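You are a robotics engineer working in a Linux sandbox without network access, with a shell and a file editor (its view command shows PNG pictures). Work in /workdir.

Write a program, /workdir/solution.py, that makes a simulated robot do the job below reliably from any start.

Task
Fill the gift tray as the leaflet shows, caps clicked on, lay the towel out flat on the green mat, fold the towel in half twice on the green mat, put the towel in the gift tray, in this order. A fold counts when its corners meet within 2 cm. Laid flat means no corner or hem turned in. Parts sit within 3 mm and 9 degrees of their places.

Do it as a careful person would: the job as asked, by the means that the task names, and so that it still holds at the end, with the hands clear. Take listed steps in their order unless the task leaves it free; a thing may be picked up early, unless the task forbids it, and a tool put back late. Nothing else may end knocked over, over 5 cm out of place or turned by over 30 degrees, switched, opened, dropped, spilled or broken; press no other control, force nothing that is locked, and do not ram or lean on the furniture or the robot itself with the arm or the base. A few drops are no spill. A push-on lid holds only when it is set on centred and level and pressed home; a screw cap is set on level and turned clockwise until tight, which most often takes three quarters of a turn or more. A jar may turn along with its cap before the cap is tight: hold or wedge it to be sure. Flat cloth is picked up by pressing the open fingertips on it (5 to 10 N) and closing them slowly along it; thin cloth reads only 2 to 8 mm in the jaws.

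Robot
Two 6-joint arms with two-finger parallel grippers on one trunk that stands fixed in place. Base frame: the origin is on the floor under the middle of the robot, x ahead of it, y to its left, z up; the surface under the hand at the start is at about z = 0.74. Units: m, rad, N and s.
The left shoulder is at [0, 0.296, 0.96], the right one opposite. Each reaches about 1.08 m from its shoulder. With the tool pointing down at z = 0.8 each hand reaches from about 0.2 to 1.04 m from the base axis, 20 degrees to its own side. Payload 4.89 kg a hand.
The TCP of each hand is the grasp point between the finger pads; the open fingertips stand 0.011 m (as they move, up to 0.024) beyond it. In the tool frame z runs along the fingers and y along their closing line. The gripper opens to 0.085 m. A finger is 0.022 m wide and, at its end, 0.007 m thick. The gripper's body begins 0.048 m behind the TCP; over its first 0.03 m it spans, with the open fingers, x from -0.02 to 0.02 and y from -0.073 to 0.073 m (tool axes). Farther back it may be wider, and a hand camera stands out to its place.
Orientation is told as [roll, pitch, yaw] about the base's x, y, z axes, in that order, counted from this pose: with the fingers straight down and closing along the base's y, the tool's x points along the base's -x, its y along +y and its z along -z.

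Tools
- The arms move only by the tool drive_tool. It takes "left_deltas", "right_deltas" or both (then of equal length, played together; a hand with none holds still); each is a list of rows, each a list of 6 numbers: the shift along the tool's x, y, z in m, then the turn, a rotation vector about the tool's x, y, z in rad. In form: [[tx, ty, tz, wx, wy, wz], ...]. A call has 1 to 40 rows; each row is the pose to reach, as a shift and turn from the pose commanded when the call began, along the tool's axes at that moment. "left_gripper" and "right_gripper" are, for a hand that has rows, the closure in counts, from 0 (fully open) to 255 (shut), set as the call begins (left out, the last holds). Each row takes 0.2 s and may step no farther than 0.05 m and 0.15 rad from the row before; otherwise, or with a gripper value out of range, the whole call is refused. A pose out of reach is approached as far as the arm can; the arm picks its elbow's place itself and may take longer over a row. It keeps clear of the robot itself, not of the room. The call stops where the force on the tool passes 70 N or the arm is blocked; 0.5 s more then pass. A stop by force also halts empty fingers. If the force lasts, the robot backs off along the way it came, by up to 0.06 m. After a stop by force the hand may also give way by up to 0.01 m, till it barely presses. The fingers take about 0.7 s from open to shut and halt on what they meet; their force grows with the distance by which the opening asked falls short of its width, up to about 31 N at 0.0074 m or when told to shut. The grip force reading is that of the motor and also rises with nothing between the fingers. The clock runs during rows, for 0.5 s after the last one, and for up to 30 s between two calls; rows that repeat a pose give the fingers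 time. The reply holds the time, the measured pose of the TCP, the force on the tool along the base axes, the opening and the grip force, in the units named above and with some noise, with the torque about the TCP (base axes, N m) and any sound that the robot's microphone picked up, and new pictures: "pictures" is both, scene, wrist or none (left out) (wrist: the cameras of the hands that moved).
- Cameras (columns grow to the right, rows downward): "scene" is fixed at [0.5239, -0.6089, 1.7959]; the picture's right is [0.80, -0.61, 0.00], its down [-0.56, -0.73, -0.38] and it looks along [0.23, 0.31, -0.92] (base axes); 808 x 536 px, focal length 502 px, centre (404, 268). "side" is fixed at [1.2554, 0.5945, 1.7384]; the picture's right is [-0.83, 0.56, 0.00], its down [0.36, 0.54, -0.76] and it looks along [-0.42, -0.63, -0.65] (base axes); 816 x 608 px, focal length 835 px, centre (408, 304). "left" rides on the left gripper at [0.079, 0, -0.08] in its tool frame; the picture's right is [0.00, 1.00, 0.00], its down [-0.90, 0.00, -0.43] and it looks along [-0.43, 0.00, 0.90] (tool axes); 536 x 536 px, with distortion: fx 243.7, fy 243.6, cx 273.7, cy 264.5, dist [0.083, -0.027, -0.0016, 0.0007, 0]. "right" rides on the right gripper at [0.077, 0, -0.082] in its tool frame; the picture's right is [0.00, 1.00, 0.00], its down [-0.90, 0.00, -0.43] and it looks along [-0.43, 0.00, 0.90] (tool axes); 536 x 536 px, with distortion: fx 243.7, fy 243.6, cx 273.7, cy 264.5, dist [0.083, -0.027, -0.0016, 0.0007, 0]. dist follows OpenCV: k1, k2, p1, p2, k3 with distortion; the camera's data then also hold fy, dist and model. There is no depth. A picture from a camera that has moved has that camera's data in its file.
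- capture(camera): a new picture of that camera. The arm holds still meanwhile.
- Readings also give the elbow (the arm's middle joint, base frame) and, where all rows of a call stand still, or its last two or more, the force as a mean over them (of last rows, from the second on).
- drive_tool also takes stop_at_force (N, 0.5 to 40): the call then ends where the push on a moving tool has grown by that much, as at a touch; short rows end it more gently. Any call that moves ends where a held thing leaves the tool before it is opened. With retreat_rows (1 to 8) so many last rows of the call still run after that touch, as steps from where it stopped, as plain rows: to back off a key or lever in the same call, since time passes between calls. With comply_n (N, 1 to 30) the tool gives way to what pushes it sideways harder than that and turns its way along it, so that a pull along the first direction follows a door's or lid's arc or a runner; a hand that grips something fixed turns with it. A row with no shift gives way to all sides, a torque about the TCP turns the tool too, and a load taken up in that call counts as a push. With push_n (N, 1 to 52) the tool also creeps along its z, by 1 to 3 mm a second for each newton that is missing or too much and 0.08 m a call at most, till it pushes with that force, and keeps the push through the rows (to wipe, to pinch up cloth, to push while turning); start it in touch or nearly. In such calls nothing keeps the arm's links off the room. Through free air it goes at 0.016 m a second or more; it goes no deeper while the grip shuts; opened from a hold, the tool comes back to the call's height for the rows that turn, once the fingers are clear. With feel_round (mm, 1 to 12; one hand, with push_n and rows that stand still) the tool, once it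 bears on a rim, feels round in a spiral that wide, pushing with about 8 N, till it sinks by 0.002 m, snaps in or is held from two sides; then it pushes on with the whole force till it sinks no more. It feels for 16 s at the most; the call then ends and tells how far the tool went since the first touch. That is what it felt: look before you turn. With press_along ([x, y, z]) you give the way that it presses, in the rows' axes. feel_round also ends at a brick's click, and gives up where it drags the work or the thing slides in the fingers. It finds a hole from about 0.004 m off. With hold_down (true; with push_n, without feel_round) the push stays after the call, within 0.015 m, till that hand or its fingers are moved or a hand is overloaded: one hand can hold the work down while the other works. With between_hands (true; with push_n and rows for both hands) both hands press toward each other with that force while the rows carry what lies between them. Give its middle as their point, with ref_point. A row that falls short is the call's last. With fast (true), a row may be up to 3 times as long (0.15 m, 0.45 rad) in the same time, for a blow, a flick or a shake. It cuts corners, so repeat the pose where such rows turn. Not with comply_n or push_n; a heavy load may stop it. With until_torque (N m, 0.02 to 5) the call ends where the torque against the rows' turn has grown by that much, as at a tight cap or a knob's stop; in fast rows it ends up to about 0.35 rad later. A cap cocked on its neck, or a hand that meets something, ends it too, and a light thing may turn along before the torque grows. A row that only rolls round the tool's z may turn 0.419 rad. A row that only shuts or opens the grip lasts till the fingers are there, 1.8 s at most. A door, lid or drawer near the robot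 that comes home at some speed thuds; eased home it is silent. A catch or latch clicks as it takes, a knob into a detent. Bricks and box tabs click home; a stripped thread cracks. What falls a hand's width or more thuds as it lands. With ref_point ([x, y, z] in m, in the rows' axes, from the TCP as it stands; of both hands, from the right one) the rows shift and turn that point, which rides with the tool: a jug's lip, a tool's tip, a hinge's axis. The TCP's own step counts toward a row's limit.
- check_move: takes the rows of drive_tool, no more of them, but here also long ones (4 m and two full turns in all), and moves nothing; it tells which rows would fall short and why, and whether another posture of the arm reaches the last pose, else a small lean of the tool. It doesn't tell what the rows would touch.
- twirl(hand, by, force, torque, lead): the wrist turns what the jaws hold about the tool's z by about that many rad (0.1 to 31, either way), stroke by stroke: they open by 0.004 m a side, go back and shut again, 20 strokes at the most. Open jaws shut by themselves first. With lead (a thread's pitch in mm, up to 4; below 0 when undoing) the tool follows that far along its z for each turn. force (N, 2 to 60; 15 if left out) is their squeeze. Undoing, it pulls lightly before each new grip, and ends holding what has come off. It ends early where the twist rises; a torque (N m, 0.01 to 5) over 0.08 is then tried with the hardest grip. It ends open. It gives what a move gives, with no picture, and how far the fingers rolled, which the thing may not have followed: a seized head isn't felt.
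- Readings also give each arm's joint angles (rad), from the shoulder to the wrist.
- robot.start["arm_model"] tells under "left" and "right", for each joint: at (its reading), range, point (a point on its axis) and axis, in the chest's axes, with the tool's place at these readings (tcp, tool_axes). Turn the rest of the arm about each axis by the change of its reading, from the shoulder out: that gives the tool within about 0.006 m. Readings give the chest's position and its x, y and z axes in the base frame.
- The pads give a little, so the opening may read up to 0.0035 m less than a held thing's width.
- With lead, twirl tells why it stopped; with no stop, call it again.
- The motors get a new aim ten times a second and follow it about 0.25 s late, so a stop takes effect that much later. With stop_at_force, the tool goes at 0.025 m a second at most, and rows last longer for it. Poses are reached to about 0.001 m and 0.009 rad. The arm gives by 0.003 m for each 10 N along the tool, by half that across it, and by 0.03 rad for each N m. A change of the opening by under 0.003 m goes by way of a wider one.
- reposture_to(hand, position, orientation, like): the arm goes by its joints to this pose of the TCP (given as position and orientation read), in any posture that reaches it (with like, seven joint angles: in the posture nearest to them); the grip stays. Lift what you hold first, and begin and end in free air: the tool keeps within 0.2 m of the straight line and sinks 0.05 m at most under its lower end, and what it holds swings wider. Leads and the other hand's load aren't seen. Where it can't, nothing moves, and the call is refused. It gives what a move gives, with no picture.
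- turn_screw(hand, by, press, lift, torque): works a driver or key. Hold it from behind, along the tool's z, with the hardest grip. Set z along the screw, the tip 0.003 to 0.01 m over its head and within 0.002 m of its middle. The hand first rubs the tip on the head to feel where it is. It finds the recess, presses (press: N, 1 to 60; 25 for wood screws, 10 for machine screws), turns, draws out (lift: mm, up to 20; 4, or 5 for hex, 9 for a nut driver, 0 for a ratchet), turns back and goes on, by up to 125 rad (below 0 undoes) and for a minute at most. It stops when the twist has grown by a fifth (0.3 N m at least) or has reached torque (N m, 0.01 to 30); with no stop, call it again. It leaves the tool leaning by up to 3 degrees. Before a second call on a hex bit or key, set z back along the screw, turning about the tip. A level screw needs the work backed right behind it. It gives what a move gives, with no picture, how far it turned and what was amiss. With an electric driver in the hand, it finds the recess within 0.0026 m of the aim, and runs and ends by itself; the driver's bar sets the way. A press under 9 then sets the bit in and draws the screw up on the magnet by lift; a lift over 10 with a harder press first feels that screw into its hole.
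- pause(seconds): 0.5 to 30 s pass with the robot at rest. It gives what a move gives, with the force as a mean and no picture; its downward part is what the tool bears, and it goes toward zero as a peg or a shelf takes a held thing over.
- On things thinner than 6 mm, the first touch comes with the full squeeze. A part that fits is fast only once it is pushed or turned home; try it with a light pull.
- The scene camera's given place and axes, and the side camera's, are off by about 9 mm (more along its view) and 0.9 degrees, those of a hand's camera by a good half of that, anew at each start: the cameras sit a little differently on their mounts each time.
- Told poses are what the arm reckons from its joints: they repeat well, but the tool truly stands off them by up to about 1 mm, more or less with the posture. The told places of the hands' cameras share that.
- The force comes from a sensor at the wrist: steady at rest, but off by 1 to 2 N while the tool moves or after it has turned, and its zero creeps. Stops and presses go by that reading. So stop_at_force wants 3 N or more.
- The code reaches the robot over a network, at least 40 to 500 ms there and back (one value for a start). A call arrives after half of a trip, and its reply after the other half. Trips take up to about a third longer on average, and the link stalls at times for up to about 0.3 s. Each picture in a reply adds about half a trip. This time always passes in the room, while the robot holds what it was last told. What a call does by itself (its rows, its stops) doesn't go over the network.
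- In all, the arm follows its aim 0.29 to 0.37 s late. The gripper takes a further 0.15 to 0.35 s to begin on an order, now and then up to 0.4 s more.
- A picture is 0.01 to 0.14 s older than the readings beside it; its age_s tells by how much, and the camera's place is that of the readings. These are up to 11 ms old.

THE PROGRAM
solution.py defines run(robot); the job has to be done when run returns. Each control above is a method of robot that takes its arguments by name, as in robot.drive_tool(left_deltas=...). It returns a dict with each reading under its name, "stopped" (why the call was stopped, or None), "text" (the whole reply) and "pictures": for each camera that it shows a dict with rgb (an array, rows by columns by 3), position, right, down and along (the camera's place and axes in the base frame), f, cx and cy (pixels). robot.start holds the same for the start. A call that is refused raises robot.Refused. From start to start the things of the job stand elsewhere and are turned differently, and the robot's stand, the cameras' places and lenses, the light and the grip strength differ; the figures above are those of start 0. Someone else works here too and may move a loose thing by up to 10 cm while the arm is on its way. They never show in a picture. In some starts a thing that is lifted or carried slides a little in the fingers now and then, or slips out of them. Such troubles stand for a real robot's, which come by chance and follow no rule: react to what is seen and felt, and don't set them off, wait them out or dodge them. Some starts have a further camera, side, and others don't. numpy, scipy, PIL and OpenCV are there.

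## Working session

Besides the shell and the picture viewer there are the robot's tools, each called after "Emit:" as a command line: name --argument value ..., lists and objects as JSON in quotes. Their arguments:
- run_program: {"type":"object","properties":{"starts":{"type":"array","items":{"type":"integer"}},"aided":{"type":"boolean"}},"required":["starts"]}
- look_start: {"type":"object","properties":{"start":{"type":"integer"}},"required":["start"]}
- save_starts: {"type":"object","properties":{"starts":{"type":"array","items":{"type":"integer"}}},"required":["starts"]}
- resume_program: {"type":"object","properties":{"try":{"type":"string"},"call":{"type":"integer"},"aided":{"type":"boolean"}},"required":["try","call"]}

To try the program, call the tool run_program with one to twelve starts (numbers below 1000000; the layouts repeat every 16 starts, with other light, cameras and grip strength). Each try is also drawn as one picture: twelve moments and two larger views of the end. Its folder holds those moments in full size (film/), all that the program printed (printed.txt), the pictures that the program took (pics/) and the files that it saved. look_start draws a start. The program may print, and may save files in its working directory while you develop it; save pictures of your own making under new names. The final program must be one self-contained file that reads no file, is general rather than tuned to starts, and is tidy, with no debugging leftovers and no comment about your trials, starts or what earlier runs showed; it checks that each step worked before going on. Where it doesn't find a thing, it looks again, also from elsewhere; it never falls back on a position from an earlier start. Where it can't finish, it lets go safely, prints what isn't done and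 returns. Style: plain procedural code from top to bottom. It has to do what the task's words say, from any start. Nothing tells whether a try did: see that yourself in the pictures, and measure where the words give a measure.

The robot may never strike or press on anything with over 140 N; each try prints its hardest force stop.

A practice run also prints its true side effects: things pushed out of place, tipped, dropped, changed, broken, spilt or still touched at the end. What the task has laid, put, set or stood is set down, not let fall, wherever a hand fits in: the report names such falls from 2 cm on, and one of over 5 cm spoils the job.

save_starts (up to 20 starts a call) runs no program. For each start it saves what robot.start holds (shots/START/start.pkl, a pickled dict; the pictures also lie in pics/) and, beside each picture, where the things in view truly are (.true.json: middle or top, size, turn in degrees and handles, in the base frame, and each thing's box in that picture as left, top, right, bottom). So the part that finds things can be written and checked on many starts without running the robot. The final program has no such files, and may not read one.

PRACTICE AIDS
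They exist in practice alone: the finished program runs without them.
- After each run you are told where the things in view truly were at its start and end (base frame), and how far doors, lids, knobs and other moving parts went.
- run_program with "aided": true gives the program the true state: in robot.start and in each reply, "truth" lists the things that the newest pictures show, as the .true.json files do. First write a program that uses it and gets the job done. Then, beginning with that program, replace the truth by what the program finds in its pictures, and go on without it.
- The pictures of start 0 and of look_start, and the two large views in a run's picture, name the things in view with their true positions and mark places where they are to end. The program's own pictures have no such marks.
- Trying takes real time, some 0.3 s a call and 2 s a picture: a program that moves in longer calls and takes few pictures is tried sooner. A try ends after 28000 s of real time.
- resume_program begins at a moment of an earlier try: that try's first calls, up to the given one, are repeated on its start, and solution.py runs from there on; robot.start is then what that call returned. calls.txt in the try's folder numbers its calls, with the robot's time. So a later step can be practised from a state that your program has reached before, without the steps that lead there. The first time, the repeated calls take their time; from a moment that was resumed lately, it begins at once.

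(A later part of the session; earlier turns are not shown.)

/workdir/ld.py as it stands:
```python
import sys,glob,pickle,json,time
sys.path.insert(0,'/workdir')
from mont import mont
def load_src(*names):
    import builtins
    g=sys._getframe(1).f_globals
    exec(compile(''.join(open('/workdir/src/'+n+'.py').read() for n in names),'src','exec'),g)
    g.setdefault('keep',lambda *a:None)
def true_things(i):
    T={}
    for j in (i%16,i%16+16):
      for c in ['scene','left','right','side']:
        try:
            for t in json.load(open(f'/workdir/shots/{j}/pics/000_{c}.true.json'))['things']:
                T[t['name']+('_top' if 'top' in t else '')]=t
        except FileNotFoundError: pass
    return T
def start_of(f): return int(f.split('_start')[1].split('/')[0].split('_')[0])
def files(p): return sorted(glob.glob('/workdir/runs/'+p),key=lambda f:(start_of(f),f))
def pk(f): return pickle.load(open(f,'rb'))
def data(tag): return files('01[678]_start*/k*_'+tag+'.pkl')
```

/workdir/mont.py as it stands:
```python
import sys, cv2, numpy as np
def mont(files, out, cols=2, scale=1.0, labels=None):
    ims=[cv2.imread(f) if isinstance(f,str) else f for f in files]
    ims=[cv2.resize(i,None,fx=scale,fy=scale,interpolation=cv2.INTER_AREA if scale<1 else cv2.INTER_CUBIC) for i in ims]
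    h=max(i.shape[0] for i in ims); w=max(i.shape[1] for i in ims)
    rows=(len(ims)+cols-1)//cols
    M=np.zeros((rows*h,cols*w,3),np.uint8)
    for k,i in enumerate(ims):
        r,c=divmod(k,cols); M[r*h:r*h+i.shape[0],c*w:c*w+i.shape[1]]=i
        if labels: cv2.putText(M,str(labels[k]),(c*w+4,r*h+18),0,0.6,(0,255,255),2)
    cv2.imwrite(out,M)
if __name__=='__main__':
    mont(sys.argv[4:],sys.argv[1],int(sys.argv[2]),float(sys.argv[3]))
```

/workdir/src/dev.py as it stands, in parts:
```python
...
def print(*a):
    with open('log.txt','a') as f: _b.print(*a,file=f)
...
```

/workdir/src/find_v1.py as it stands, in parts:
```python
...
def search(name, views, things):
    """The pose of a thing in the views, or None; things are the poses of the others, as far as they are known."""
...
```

```bash
cd /workdir; cat > sm.py <<'E'
import sys,re,glob
from ld import files,start_of
for f in files(sys.argv[1]+'_start*/log.txt'):
    out=f'{start_of(f)}:'
    for l in open(f):
        w=l.split()
        if l.startswith('====='): out+='\n   '+w[1][:4]+':'
        m=re.match(r'\[down ([^\]]*)\]',l)
        if m: out+=' d%.0f'%(float(m[1])*1000)
        if 'heard' in l and 'snap' in l: out+='*'
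        m=re.search(r'^   (fallen|locate|in place\?|anchor|hover) (\w+) true .* t (\d+) err \[([^\]]*)\] yaw \S+ tilt (\S+) \[?([\d.]+)',l)
        if m:
            e=sum(float(x)**2 for x in m[4].split())**.5; bad=e>4 or abs(float(m[3])-float(m[5]))>8 and abs(float(m[3])+float(m[5])-180)>8
            k={'fallen':'F','locate':'L','in place?':'P','anchor':'A','hover':'H'}[m[1]]
            if bad or k in 'FP' or float(m[6])<0.4: out+=f' {k}{m[6][1:]}'+(f'!(e{e:.0f} t{m[3]}/{float(m[5]):.0f})' if bad else f't{m[3]}' if m[3]!='0' else '')
        if 'stopover' in l: out+=' S'
        if 'go_to stopped' in l: out+=' GSTOP'
        if l.startswith('DROPPED'): out+=' DROP'
        if l.startswith('[pressed home'): out+=' PH'
        if l.startswith('[set down'): out+=' sd'
        if l.startswith('SLIP') and 'dev' not in l: out+=' <'+l[9:].strip()[:22]+'>'
        if 'Error' in l or 'GiveUp:' in l: out+=' '+l.strip()[-50:]
        if 'search tray' in l: out+=' survey'
    print(out)
E
python sm.py 050
```

```text
0: survey
   inse: DROP P.22!(e161 t7/5) F.13!(e263 t7/0) F.55t7 F.5t7 F.54!(e4 t7/2) d9 d9 d-0 P.76
   tin: DROP P.37!(e5 t36/35) F.13!(e401 t36/90) F.22!(e74 t36/91) F.11!(e429 t36/0) F.26!(e14 t36/122) L.38!(e7 t36/41) H.12!(e7 t36/41) <tin is no longer where> P.31!(e5 t36/32) L.38!(e6 t36/66) H.24!(e6 t36/66) d5 d0 P.34!(e5 t126/17) L.36!(e11 t126/39) H.29!(e11 t126/39) <tin is no longer where> P.34!(e5 t126/18) L.35!(e2 t126/32) H.2!(e2 t126/32) <fingers have met somet> P.35!(e5 t126/15) survey L.3!(e6 t126/66) survey <run_path>.GiveUp: the tin is nowhere to be seen
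   bott: survey survey survey run_path>.GiveUp: the bottle is nowhere to be seen
   lid: KeyError: 'tin'
   cap: KeyError: 'bottle'
   card: DROP P.36!(e110 t66/3) F.22!(e262 t66/108) F.2!(e353 t66/70) F.72t66 S <fingers have met somet> P.37!(e109 t66/2) L.18!(e104 t66/26) F.17!(e548 t66/90) F.14!(e514 t66/90) F.21!(e187 t66/88) F.09!(e565 t66/90) L.46!(e101 t66/29) H.08!(e101 t66/29) <fingers have met somet> P.43!(e105 t66/2) survey L.49!(e345 t66/18) H.69!(e345 t66/18) <card is not in the fin> P.41!(e107 t66/2) L.22!(e101 t66/21) F.09!(e550 t66/90) F.36!(e102 t66/19) F.33!(e137 t66/20) F.52!(e101 t66/94) L.46!(e102 t66/98) H.05!(e102 t66/98) <fingers have met somet> P.41!(e105 t66/2) survey L.15!(e346 t66/0) survey L.37!(e258 t66/2) H.28!(e258 t66/2) <card is no longer wher> P.36!(e109 t66/3) L.21!(e104 t66/27) F.13!(e544 t66/90) F.45!(e139 t66/91) F.13!(e473 t66/90) F.37!(e72 t66/90) L.47!(e141 t66/90) <fingers cannot get at > P.42!(e105 t66/2) survey L.31!(e351 t66/0) survey L.46!(e345 t66/15) H.68!(e345 t66/15) <card is not in the fin> n_path>.GiveUp: the card does not sit in its place
   case: DROP P.37!(e78 t90/2) F.43t90 F.12!(e441 t90/0) F.27!(e104 t90/94) F.18!(e224 t90/178) S sd P.41!(e179 t90/1) L.34t90 F.28!(e152 t90/98) F.09!(e535 t90/0) F.08!(e504 t90/0) F.43t90 L.38t90 d-1 P.49t180
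1: survey
   inse: DROP P.35!(e250 t0/1) F.43 F.52 F.52 d-0 P.86
   tin: DROP P.53!(e77 t0/15) F.66 d2 P.61
   bott: DROP P.29!(e92 t0/1) F.59 d22 d3 P.71
   lid: DROP P.4!(e95 t0/1) F.77 d6 d2* P.67
   cap: d2 d1* P.62
   card: DROP P.55!(e12 t51/1)
   case: S <case is not in the fin> P.45!(e199 t0/1) L.12!(e34 t0/0) F.36!(e243 t0/90) F.2!(e177 t0/121) F.25!(e16 t0/90) L.3!(e243 t0/90) survey S DROP P.44!(e114 t90/1) F.5t90 F.1!(e398 t90/0) F.3!(e121 t90/93) F.07!(e160 t90/90) L.33t90 survey S sd P.41!(e181 t180/1) S sd P.44!(e181 t90/1) d5 d5 d-2 P.68
3: survey
   inse: survey survey L.2!(e11 t0/0) survey L.21!(e11 t0/0) run_path>.GiveUp: the insert is nowhere to be seen
4: survey
   inse: DROP P.18!(e86 t6/1) F.14!(e252 t6/5) F.13!(e254 t6/4) F.53t6 d1 P.63
   tin: DROP P.16!(e92 t180/1) F.32t180 F.24!(e112 t180/89) F.16!(e274 t180/122) L.03!(e267 t180/0) survey L.28t180 survey L.28t180 <run_path>.GiveUp: the tin is nowhere to be seen
   bott: d21 d21 d-0 P.57
   lid: DROP P.38!(e82 t0/10) F.19!(e11 t0/142) F.28!(e462 t0/180) F.37!(e86 t0/76) F.03!(e148 t0/90) L.3!(e85 t0/73) survey KeyError: 'tin'
   cap: DROP P.23!(e92 t90/4) F.36!(e64 t90/123) F.49t90 F.14!(e442 t90/0) F.25!(e59 t90/76) d1 d-1* P.71
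   card: DROP P.14!(e343 t90/0) F.61t90 S sd P.12!(e197 t90/0) S sd P.12!(e194 t90/0) S sd P.11!(e197 t90/0) S sd P.12!(e197 t90/0) S sd P.12!(e195 t90/0) S sd P.12!(e199 t90/0) L.31t90 F.11!(e545 t90/90) F.29!(e535 t90/90) F.12!(e494 t90/90) F.06!(e523 t90/90) L.32t90 survey S sd n_path>.GiveUp: the card does not sit in its place
   case: DROP P.3!(e60 t180/0) F.55t180 <fingers cannot get at > P.31!(e60 t180/0) <fingers cannot get at > P.28!(e60 t180/0) survey <fingers cannot get at > P.31!(e60 t180/0) <fingers cannot get at > P.32!(e60 t180/0) survey <fingers cannot get at > survey survey survey <run_path>.GiveUp: the insert is not to be found
6: survey
   inse: DROP P.18!(e22 t21/1) F.6t21 S sd P.23!(e175 t0/1) d1 P.8
   tin: H.36 d1 P.71
   bott: DROP P.23!(e182 t90/1) F.26!(e64 t90/90) F.18!(e138 t90/40) F.51t90 F.04!(e408 t90/90) S sd P.2!(e192 t90/0) L.1!(e5 t90/90) F.13!(e505 t90/90) F.19!(e519 t90/90) F.08!(e594 t90/90) F.49t90 A.6!(e4 t0/1) d3 P.69
   lid: DROP P.4!(e108 t0/27) F.78 A.41!(e4 t0/1) d1 d-1* P.68
   cap: DROP P.24!(e226 t90/1) F.68t90 A.55!(e4 t0/1) d6 d0* P.72
   card: DROP P.13!(e91 t90/1) F.5t90 F.29!(e178 t90/18) F.33!(e91 t90/87) F.62!(e382 t90/90) L.27!(e382 t90/90) survey L.32!(e381 t90/90) survey L.31!(e383 t90/90) <run_path>.GiveUp: the card is nowhere to be seen
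   case: DROP P.37!(e181 t0/1) F.69 d-1 P.57
7: survey
   inse: DROP P.23!(e15 t18/3) F.53t18 GSTOP F.2!(e309 t18/0) F.51t18 F.16!(e290 t18/0) S sd P.23!(e174 t0/1) d9 d9 d-0 P.55 d12 d12 d11 d11 d11 d-1 P.56 d12 d12 d11 d11 d11 d10 d14 d13 d10 sd P.18!(e12 t6/1) d11 d11 d10 d10 d10 d10 d10 d10 d9 sd P.3!(e8 t14/9) S sd P.19!(e175 t0/2) d12 d12 d11 d14 d14 d10 d11 d11 d10 sd path>.GiveUp: the insert does not sit in its place
8: survey
   inse: DROP P.24!(e137 t8/0) F.55t8 F.2!(e295 t8/0) F.15!(e314 t8/0) F.14!(e24 t8/5) d1 P.82
   tin: DROP P.49!(e163 t0/14) F.6 d-0 P.68
   bott: DROP P.22!(e183 t90/2) F.21!(e621 t90/90) F.39!(e28 t90/90) F.26!(e197 t90/83) F.15!(e367 t90/90) L.37!(e28 t90/90) S H.38!(e28 t90/90) sd P.2!(e222 t90/0) L.1!(e28 t90/90) F.21!(e631 t90/90) F.24!(e153 t90/90) F.18!(e537 t90/90) F.41!(e18 t90/90) L.4!(e18 t90/90) H.42!(e18 t90/90) A.09!(e30 t0/1) sd survey P.14!(e246 t90/2) L.33!(e13 t90/90) F.18!(e204 t90/90) F.25!(e206 t90/87) F.22!(e232 t90/90) L.31!(e13 t90/90) survey L.32!(e13 t90/90) survey L.32!(e13 t90/90) run_path>.GiveUp: the bottle is nowhere to be seen
   lid: DROP P.39!(e153 t180/5) F.75t180 <fingers cannot get at > P.39!(e154 t180/5) <fingers cannot get at > P.38!(e154 t180/5) survey <fingers cannot get at > P.32!(e154 t180/1) <fingers cannot get at > P.38!(e153 t180/5) survey <fingers cannot get at > P.38!(e154 t180/4) <fingers cannot get at > P.38!(e153 t180/5) survey <fingers cannot get at > un_path>.GiveUp: the lid does not sit in its place
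   cap: A.0 sd P.22!(e183 t0/84) A.0 sd P.22!(e183 t0/96) A.0 sd P.23!(e183 t0/98) A.0 sd P.22!(e183 t0/100) A.0 sd P.21!(e184 t0/95) A.0 sd P.22!(e184 t0/84) <cap is not in the fing> P.21!(e112 t180/98) F.15!(e645 t180/0) F.22!(e297 t180/85) F.66t180 <fingers cannot get at > un_path>.GiveUp: the cap does not sit in its place
   card: L.39!(e40 t8/9) H.62!(e40 t8/9) <card is not in the fin> survey survey survey <run_path>.GiveUp: the insert is not to be found
   case: survey survey survey <run_path>.GiveUp: the insert is not to be found
10: survey
   inse: S <insert is not in the f> P.2!(e242 t8/1) S <insert is not in the f> P.19!(e240 t7/1) survey S DROP P.2!(e154 t0/1) F.27!(e458 t0/0) F.16!(e433 t0/0) F.61 d10 d10 d0 P.67 d12 d12 d1 P.64
   tin: DROP P.18!(e158 t114/8) F.14!(e143 t114/90) F.05!(e77 t114/90) F.47t114 F.03!(e202 t114/90) S sd P.24!(e180 t90/7) L.39t90 d-2 P.61
   bott: d20 d0 P.6
   lid: DROP P.31!(e216 t23/1) F.56t23 S sd P.3!(e180 t93/4) L.14t93 F.33!(e108 t93/88) GSTOP F.25!(e554 t93/0) F.12!(e611 t93/0) F.46t93 d10 d4 d2 P.33!(e18 t44/3) L.28!(e22 t44/152) GSTOP F.21!(e469 t44/0) F.12!(e530 t44/180) F.6t44 S sd P.38!(e181 t91/3) d5 d3 d1* P.76
   cap: DROP P.31!(e333 t90/1) F.53t90 GSTOP F.13!(e411 t90/0) F.32!(e342 t90/106) F.06!(e26 t90/90) d2 d1* P.7
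   card: L.46!(e1 t8/20) H.18!(e1 t8/20) <card is no longer wher> P.14!(e433 t8/1) L.45!(e4 t8/20) H.16!(e4 t8/20) <fingers have met somet> P.12!(e433 t8/1) survey DROP P.11!(e289 t74/1) F.35!(e4 t74/106) F.16!(e483 t74/90) F.39!(e198 t74/93) F.17!(e167 t74/80) L.46!(e167 t74/82) S H.6!(e167 t74/82) <card is not in the fin> P.14!(e278 t90/1) L.09!(e174 t90/90) F.65t90 <fingers cannot get at > P.13!(e278 t90/0) survey <fingers cannot get at > P.14!(e279 t90/2) <fingers cannot get at > P.13!(e278 t90/1) survey <fingers cannot get at > n_path>.GiveUp: the card does not sit in its place
   case: S DROP P.25!(e254 t0/3) F.6 S sd P.36!(e194 t0/8) A.54!(e6 t0/4) d6 d6 d2 survey survey survey <run_path>.GiveUp: the insert is not to be found
12: survey
   inse: d9 d8 d-0 P.75
   tin: DROP P.36!(e73 t0/0)
   bott: DROP P.11!(e56 t0/1) F.38!(e18 t0/180) F.09!(e408 t0/90) F.21!(e82 t0/90) F.09!(e83 t0/90) L.38!(e18 t0/180) S H.52!(e18 t0/180) sd P.18!(e215 t90/1) L.1!(e19 t90/90) F.29!(e188 t90/87) F.06!(e538 t90/90) F.43!(e18 t90/90) L.39!(e18 t90/90) H.44!(e18 t90/90) A.27!(e33 t0/1) d30 d30 d30 A.27!(e37 t2/1) d30 d30 d23 A.28!(e39 t3/1) d20 d20 d9 sd survey P.2!(e245 t90/3) L.38!(e18 t90/90) H.46!(e18 t90/90) A.28!(e35 t0/1) d29 d29 d22 A.27!(e34 t2/1) d24 d24 d12 A.29!(e38 t0/1) d22 d21 d12 sd survey P.19!(e279 t90/1) L.35!(e19 t90/90) H.42!(e19 t90/90) A.23!(e35 t0/1) d30 d30 d23 A.18!(e39 t5/1) sd survey P.14!(e302 t69/0) L.25!(e12 t69/100) F.26!(e244 t69/112) F.18!(e88 t69/91) L.23!(e12 t69/100) survey L.26!(e12 t69/100) survey L.25!(e12 t69/100) run_path>.GiveUp: the bottle is nowhere to be seen
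   lid: S sd P.09!(e180 t0/0) S sd P.07!(e182 t0/0) S sd P.09!(e180 t0/0) S sd P.09!(e181 t0/0) S sd P.13!(e179 t0/0) S sd P.11!(e181 t0/1) S sd P.11!(e180 t0/1) S sd un_path>.GiveUp: the lid does not sit in its place
   cap: <fingers cannot get at > P.2!(e283 t0/110) <fingers cannot get at > P.2!(e284 t0/110) survey <fingers cannot get at > survey survey survey <run_path>.GiveUp: the insert is not to be found
   card: survey survey survey <run_path>.GiveUp: the insert is not to be found
   case: survey survey survey <run_path>.GiveUp: the insert is not to be found
13: survey
   inse: DROP P.23!(e77 t7/0) F.54t7 F.25!(e23 t7/9) F.12!(e366 t7/0) d-1 P.73
   tin: DROP P.48!(e284 t0/15) F.44 GSTOP F.13!(e328 t0/180) F.31!(e334 t0/83) F.14!(e234 t0/90) <fingers have met somet> P.46!(e283 t0/13) L.46!(e283 t0/21) <fingers cannot get at > P.45!(e285 t0/15) survey d-0 P.71
   bott: survey survey survey run_path>.GiveUp: the bottle is nowhere to be seen
   lid: DROP P.63!(e132 t180/10) F.68t180 S sd P.26!(e175 t91/2) d3 d-0 d-2* P.72!(e2 t0/12) d4 d2 d2 P.64 PH P.73!(e3 t0/10) L.73!(e2 t0/13) H.46!(e2 t0/13) d5 d4 d-4 survey P.21!(e14 t32/2) survey survey survey <run_path>.GiveUp: the lid is nowhere to be seen
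   cap: KeyError: 'bottle'
   card: DROP P.33!(e137 t90/3) F.53t90 F.41!(e142 t90/86) F.36!(e153 t90/96) F.08!(e537 t90/90) <fingers cannot get at > P.34!(e137 t90/3) <fingers cannot get at > P.32!(e138 t90/4) survey <fingers cannot get at > P.36!(e137 t90/4) L.54!(e137 t90/4) H.1!(e137 t90/4) <card is not in the fin> P.31!(e139 t90/1) survey L.42!(e209 t90/5) H.41!(e209 t90/5) <card is not in the fin> P.35!(e136 t90/0) L.62!(e133 t90/5) H.36!(e133 t90/5) <card is not in the fin> P.34!(e138 t90/0) survey L.61!(e295 t90/29) H.45!(e295 t90/29) <card is not in the fin> n_path>.GiveUp: the card does not sit in its place
   case: S sd survey survey survey <run_path>.GiveUp: the insert is not to be found
```

```bash
cd /workdir; wc -l src/*.py; cat src/find.py
```

```text
   240 src/camera.py
    69 src/dev.py
    44 src/e1.py
     9 src/e10.py
    46 src/e11.py
    16 src/e2.py
    12 src/e3.py
    32 src/e4.py
    23 src/e5.py
    27 src/e6.py
    47 src/e7.py
    57 src/e8.py
     7 src/e9.py
   353 src/fill.py
   170 src/fill_v1.py
   235 src/find.py
   180 src/find_v1.py
   158 src/grasp.py
   126 src/grasp_v1.py
   220 src/motion.py
    10 src/rs.py
   243 src/shapes.py
   560 src/towel.py
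   340 src/towel_old.py
   396 src/towel_v2.py
   436 src/towel_v3.py
   497 src/towel_v4.py
  4553 total


# ---------------------------------------------------------------- searching the table for a thing

CELL = 0.002


def search_grid(z):
    return plan_grid(on_mat(0.05, -0.56), 0.32, 0.32, z, CELL)


def mean_from_above(views, z, measure):
    """Bring the views down on a level grid and average a measure of them wherever they see it."""
    grid, total, count = search_grid(z), 0.0, 0.0
    for view in map(features, views):
        pixels = project(view, grid)
        seen = cv2.erode(sample(view["free"], pixels), np.ones((3, 3)))
        total, count = total + seen * measure(view, pixels), count + seen
    return total / np.maximum(count, 2.5)


def edge_direction(view, pixels):
    """Edges as complex numbers: the size tells how clear they are and the angle is twice that of their normal."""
    logs = np.log(sample(view["smooth"][..., :3], pixels) + 20)
    tensor = ((cv2.Sobel(logs, cv2.CV_32F, 0, 1) + 1j * cv2.Sobel(logs, cv2.CV_32F, 1, 0)) ** 2).sum(axis=2)
    return tensor / (np.abs(tensor) + 0.25)


def is_purple(view, pixels):
    tints = sample(view["tints"], pixels)
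    return (tints[..., 1] > 0.14) & (tints[..., 0] > 0.04)


def peaks(score, count):
    rows, columns = np.nonzero(score == ndimage.maximum_filter(score, 11))
    order = np.argsort(-score[rows, columns])[:count]
    return zip(rows[order], columns[order])


def mark_matches(name, views, floor, yaws, count):
    """The upright poses on a level floor at which a thing's marks best match the edges that the views agree on."""
    grid = search_grid(floor)
    field = fft.fft2(mean_from_above(views, floor + SHAPES[name]["height"], edge_direction))
    points, tangents = map(np.vstack, zip(*[outline(mark, CELL / 2) for mark in SHAPES[name]["marks"]]))
    spacing = np.minimum(np.linalg.norm(points - np.roll(points, 1, axis=0), axis=1), CELL)
    best, best_yaw = np.full(grid.shape[:2], -np.inf), np.zeros(grid.shape[:2])
    for yaw in yaws:
        cells = np.round(points @ turn(UP * yaw).T / CELL).astype(int)
        pattern = np.zeros(grid.shape[:2], np.complex64)
        np.add.at(pattern, (cells[:, 0], cells[:, 1]), -spacing * (tangents[:, 0] + 1j * tangents[:, 1]) ** 2 * np.exp(2j * yaw))
        score = fft.ifft2(field * fft.fft2(pattern).conj()).real
        best, best_yaw = np.maximum(score, best), np.where(score > best, yaw, best_yaw)
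    return [upright(grid[cell], best_yaw[cell]) for cell in peaks(best, count)]


def floor_under(point, things):
    """The height of the insert, the board, the tray's floor or the table at a place."""
    for name, height in (("insert", SHAPES["insert"]["height"]), ("board", BOARD_TOP), ("tray", TRAY_FLOOR)):
        if name in things and (np.abs(relative(things[name], point)[:2]) <= half_sizes(name)).all():
            return height + (things[name][0][2] if name == "insert" else TABLE)
    return TABLE


def resting(name, point, axes):
    """The pose in which a thing has its middle over a point and its lowest corner as high as that point."""
    pose = posed_about_middle(name, point, axes)
    return pose[0] + UP * (point[2] - corners_of(name, pose)[:, 2].min()), axes


def laid_level(name, axes):
    """The nearest axes with which a thing has one of its sides down."""
    if name in ROUND:
        axes = axes @ turn(UP * bearing(axes[2]))
    upper = max(np.vstack([axes.T, -axes.T]), key=lambda axis: axis[2])
    return turn(unit(np.cross(upper, UP)) * math.acos(min(1.0, upper[2]))) @ axes


def first_guesses(name, views, things):
    """Rough poses, anywhere on the table, that are worth a closer fit."""
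    if name in FLAT_THINGS:
        point, axes = mark_matches(name, views, TABLE, state["mat"][1] + np.arange(-0.3, 0.3, 0.015), 1)[0]
        return [(point + vec(x, y, 0), axes) for x in (-0.006, 0, 0.006) for y in (-0.006, 0, 0.006)]
    guesses = [compose(things["board"], upright(CARD_HOLDER))] if name == "card" and "board" in things else []
    yaws = [0.0] if name in ROUND else np.arange(0, 2 * math.pi, 0.005 / half_sizes(name).max())
    for floor in TABLE + np.arange(5 if name == "insert" else 3) * BOARD_TOP / 2:
        guesses += mark_matches(name, views, floor, yaws, 2 if name == "insert" else 8)
    if name in PURPLE:
        purple = cv2.GaussianBlur(mean_from_above(views, TABLE + 0.018, is_purple).astype(np.float32), (0, 0), 4)
        for point in [search_grid(TABLE)[cell] for cell in peaks(purple, 6) if purple[cell] > 0.2]:
            foot = at_height(point, floor_under(point, things))
            guesses += [upright(foot, yaw) for yaw in ([0.0] if name in ROUND else np.arange(6) * math.pi / 12)]
            if name == "cap":
                guesses += [resting(name, foot, turn(heading(yaw) * math.pi / 2)) for yaw in np.arange(4) * math.pi / 4]
    return [pose for pose in guesses if name in FLAT_THINGS or has_its_tint(name, pose, best_views(views, middle_of(name, pose), 4))]


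def guesses_near(name, spot, views, things):
    """Rough poses near a spot for a part that may lie any way up: those whose outlines best match the edges."""
    floors = {floor_under(spot + heading(k) * 0.025 * (k > 0), things) for k in range(7)}
    shifts = np.vstack([plan_grid((0, 0), 0.021, 0.021, floor - spot[2], CELL).reshape(-1, 3) for floor in floors])
    fields = []
    for view in map(features, views):
        field = edge_direction(view, np.dstack(np.meshgrid(*map(np.arange, view["frame"].shape[::-1]))))
        field = ndimage.gaussian_filter(field.real, 1.5) + 1j * ndimage.gaussian_filter(field.imag, 1.5)
        steps = project(view, spot + UP * 0.01 + shifts) - project(view, spot + UP * 0.01)
        fields.append((view, (field * view["free"]).astype(np.complex64), steps.round().astype(int)))
    turns = Rotation.from_quat(np.random.default_rng(0).normal(size=(400 if name in ROUND else 1000, 4))).as_matrix()
    guesses = []
    for group in (turns, [laid_level(name, axes) for axes in turns[:200]]):
        matches = []
        for axes in group:
            pose, total, count = resting(name, spot, axes), np.zeros(len(shifts)), 20
            for view, field, steps in fields:
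                points, tangents = (values[::2] for values in visible_edges(name, pose, view, {}))
                pixels = project(view, points)
                along = (project(view, points + tangents * 0.001) - pixels) @ [1, 1j]
                cells = (pixels.round().astype(int) @ [1, field.shape[1]])[None] + (steps @ [1, field.shape[1]])[:, None]
                total += (field.take(cells, mode="clip") @ (along / np.abs(along)) ** 2).real
                count += len(points)
            matches.append((total.max() / count, (pose[0] + shifts[total.argmax()], axes)))
        guesses += [pose for _, pose in sorted(matches, key=lambda match: -match[0])[:15]]
    return guesses


def has_its_tint(name, pose, views):
    """Whether the top of a part, or the side of one that lies, shows the part's colour."""
    half = half_sizes(name) if name in PURPLE else SHAPES[name]["marks"][0].max(axis=0)[:2]
    spots = placed(pose, outline(ring(*half, SHAPES[name]["height"] * (1.0 if tilt_of(pose) < 1 else 0.5)), half.max() / 3)[0])
    pixels = [(view, project(view, spots)[None]) for view in map(features, views)]
    tints = np.vstack([np.zeros((0, 2))] + [sample(view["tints"], p)[sample(view["free"], p) > 0] for view, p in pixels])
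    return len(tints) > 0 and norm(np.median(tints, axis=0) - SHAPES[name]["tint"]) < 0.17


def best_views(views, point, count):
    """The views that have a point in sight, the nearest first."""
    seeing = [view for view in map(features, views) if sample(view["free"], project(view, point)[None, None])[0, 0]]
    return sorted(seeing, key=lambda view: norm(view["place"] - point))[:count]


def leans_on_something(name, pose, things):
    points = placed(pose, skin(name))
    lowest = points[np.argmin(points[:, 2])]
    floor = floor_under(lowest, {other: things[other] for other in FLAT_THINGS if other in things})
    return lowest[2] > TABLE - 0.005 and gaps(points[points[:, 2] > floor + 0.005], things).min() < 0.003


def settle(name, pose, views, things):
    """The best fit near a rough pose: level on its floor, unless a leaning pose is clearly better."""
    size, middle = half_sizes(name).max(), middle_of(name, pose)
    floor = TABLE if name in FLAT_THINGS else floor_under(middle, things)
    level = fit_pose(name, resting(name, at_height(middle, floor), laid_level(name, pose[1])), views, LEVEL, things)
    if name in FLAT_THINGS:
        return level
    starts = [pose] + [turned_about_middle(name, pose, heading(k * math.pi / 2) * 0.008 / size) for k in range(4)]
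    fits = [fit_pose(name, start, views, FREE, things, (6, 4, 2, 2)) for start in starts]
    fits = [(pose, score) for pose, score in fits if score > level[1] + 0.04 and leans_on_something(name, pose, things)]
    return max(fits, key=lambda fit: fit[1], default=level)


def best_fit(name, guesses, views, things):
    """The best pose, with its score, that some guesses lead to; things are the poses of the others."""
    fits = []
    for pose in guesses:
        middle = middle_of(name, pose)
        seeing = best_views(views, middle, 4)
        if len(seeing) > 1 and all(depth_inside(n, things[n], middle) < -0.004 for n in things if n not in FLAT_THINGS):
            spread = FREE if tilt_of(pose) > 0.1 or name == "insert" else LEVEL
            reaches = (5, 3, 2) if name in PURPLE or tilt_of(pose) > 0.1 else (2, 2)
            fits.append(fit_pose(name, pose, seeing, spread, things, reaches) + (seeing,))
    fits = [settle(name, pose, seeing, things) for pose, _, seeing in sorted(fits, key=lambda fit: -fit[1])[:3]]
    state["dev_fits"] = fits
    return max(fits, key=lambda fit: fit[1], default=(None, 0.0))


def changed_spots(before, after):
    """The places on the table where pairs of pictures from the same poses differ, the largest change first."""
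    views = []
    for old, new in zip(before, after):
        ratio = cv2.GaussianBlur(np.log((features(new)["smooth"][..., :3] + 20) / (features(old)["smooth"][..., :3] + 20)), (0, 0), 1.2)
        views.append(dict(new, change=np.minimum(np.abs(ratio - np.median(ratio, axis=(0, 1))).max(axis=2) / 0.2, 1.0) ** 2))
    change = mean_from_above(views, TABLE + 0.018, lambda view, pixels: sample(np.float32(view["change"]), pixels))
    change = cv2.GaussianBlur(np.float32(change), (0, 0), 7)
    return [search_grid(TABLE)[cell] for cell in peaks(change, 4) if change[cell] > 0.06]


def shade_of(view):
    return np.log(cv2.GaussianBlur(view["rgb"].astype(np.float32), (0, 0), 0.7).sum(axis=2) + 10)


def shades(pose, views, points, normal):
    """The shades of some points on a face of a thing, one row for each view that looks on that face."""
    points = placed(pose, points)
    facing = [view for view in best_views(views, points.mean(axis=0), 4) if unit(view["place"] - points[0]) @ pose[1] @ normal > 0.4]
    return np.array([sample(shade_of(view), project(view, points)[None])[0] for view in facing]).reshape(-1, len(points))


def hollowness(name, pose, views):
    """How clearly the top of a lid or cap shows a rim round a hollow; None where it is not in sight."""
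    diameter, height = 2 * half_sizes(name)[0], SHAPES[name]["height"]
    rim = circle(diameter - 0.003, height)
    seen = shades(pose, views, np.vstack([rim, rim * vec(0.72, 0.72, 1)]), UP)
    return np.abs(seen[:, :len(rim)] - seen[:, len(rim):]).mean(axis=1).max() if len(seen) else None


def right_way_round(name, pose, views):
    """Of the poses that give a part the same outline, the one that its hollow, clasp or print shows."""
    flipped = turned_about_middle(name, pose, [math.pi, 0, 0])
    if name in ("lid", "cap"):
        top, bottom = (hollowness(name, p, views) for p in (pose, flipped))
        print("   hollow", top, bottom)
        return flipped if (0.15 if top is None else top) > (0.15 if bottom is None else bottom) else pose
    if name == "case":
        poses = [turned_about_middle(name, p, UP * k * math.pi / 2) for p in (pose, flipped) for k in range(4)]
        clasp = ring(0.005, 0.005, 0.018, y=-0.0108)
        seen = [shades(p, views, np.vstack([clasp, clasp * vec(1, -1, 1)]), UP) for p in poses]
        print("   clasp", [round(float(np.mean(s[:, :4] - s[:, 4:])), 2) if len(s) else None for s in seen])
        return poses[np.argmax([np.mean(s[:, :4] - s[:, 4:]) if len(s) else 0.25 for s in seen])]
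    return pose


def find_leaflet(views, tray):
    """The foot of the leaflet's right edge, found with the dark drawing of the tray that is printed beside it."""
    y, z = np.meshgrid(np.arange(-0.22, 0.14, CELL), np.arange(0.02, 0.11, 0.003))
    best = (0.0, 0.19, -0.15)
    for foot in np.arange(0.18, 0.225, 0.005):
        face = placed(tray, np.stack([foot + 0.364 * z, y, z], axis=-1))
        steps = []
        for view in best_views(views, placed(tray, (0.22, -0.06, 0.06)), 4):
            pixels = project(view, face)
            step = np.abs(cv2.Sobel(np.log(sample(view["smooth"][..., :3], pixels) + 20), cv2.CV_32F, 1, 0)).max(axis=2)
            steps.append(np.ma.masked_array(ndimage.maximum_filter1d(step, 3, axis=1), sample(view["free"], pixels) == 0))
        profile = np.ma.median(np.ma.vstack(steps), axis=0).filled(0)
        match = profile[:-56] + profile[27:-29] + profile[56:]
        best = max(best, (match.max(), foot, y[0, match.argmax()]))
    return compose(tray, upright((best[1] - 0.008, best[2] - 0.003, 0)))
```

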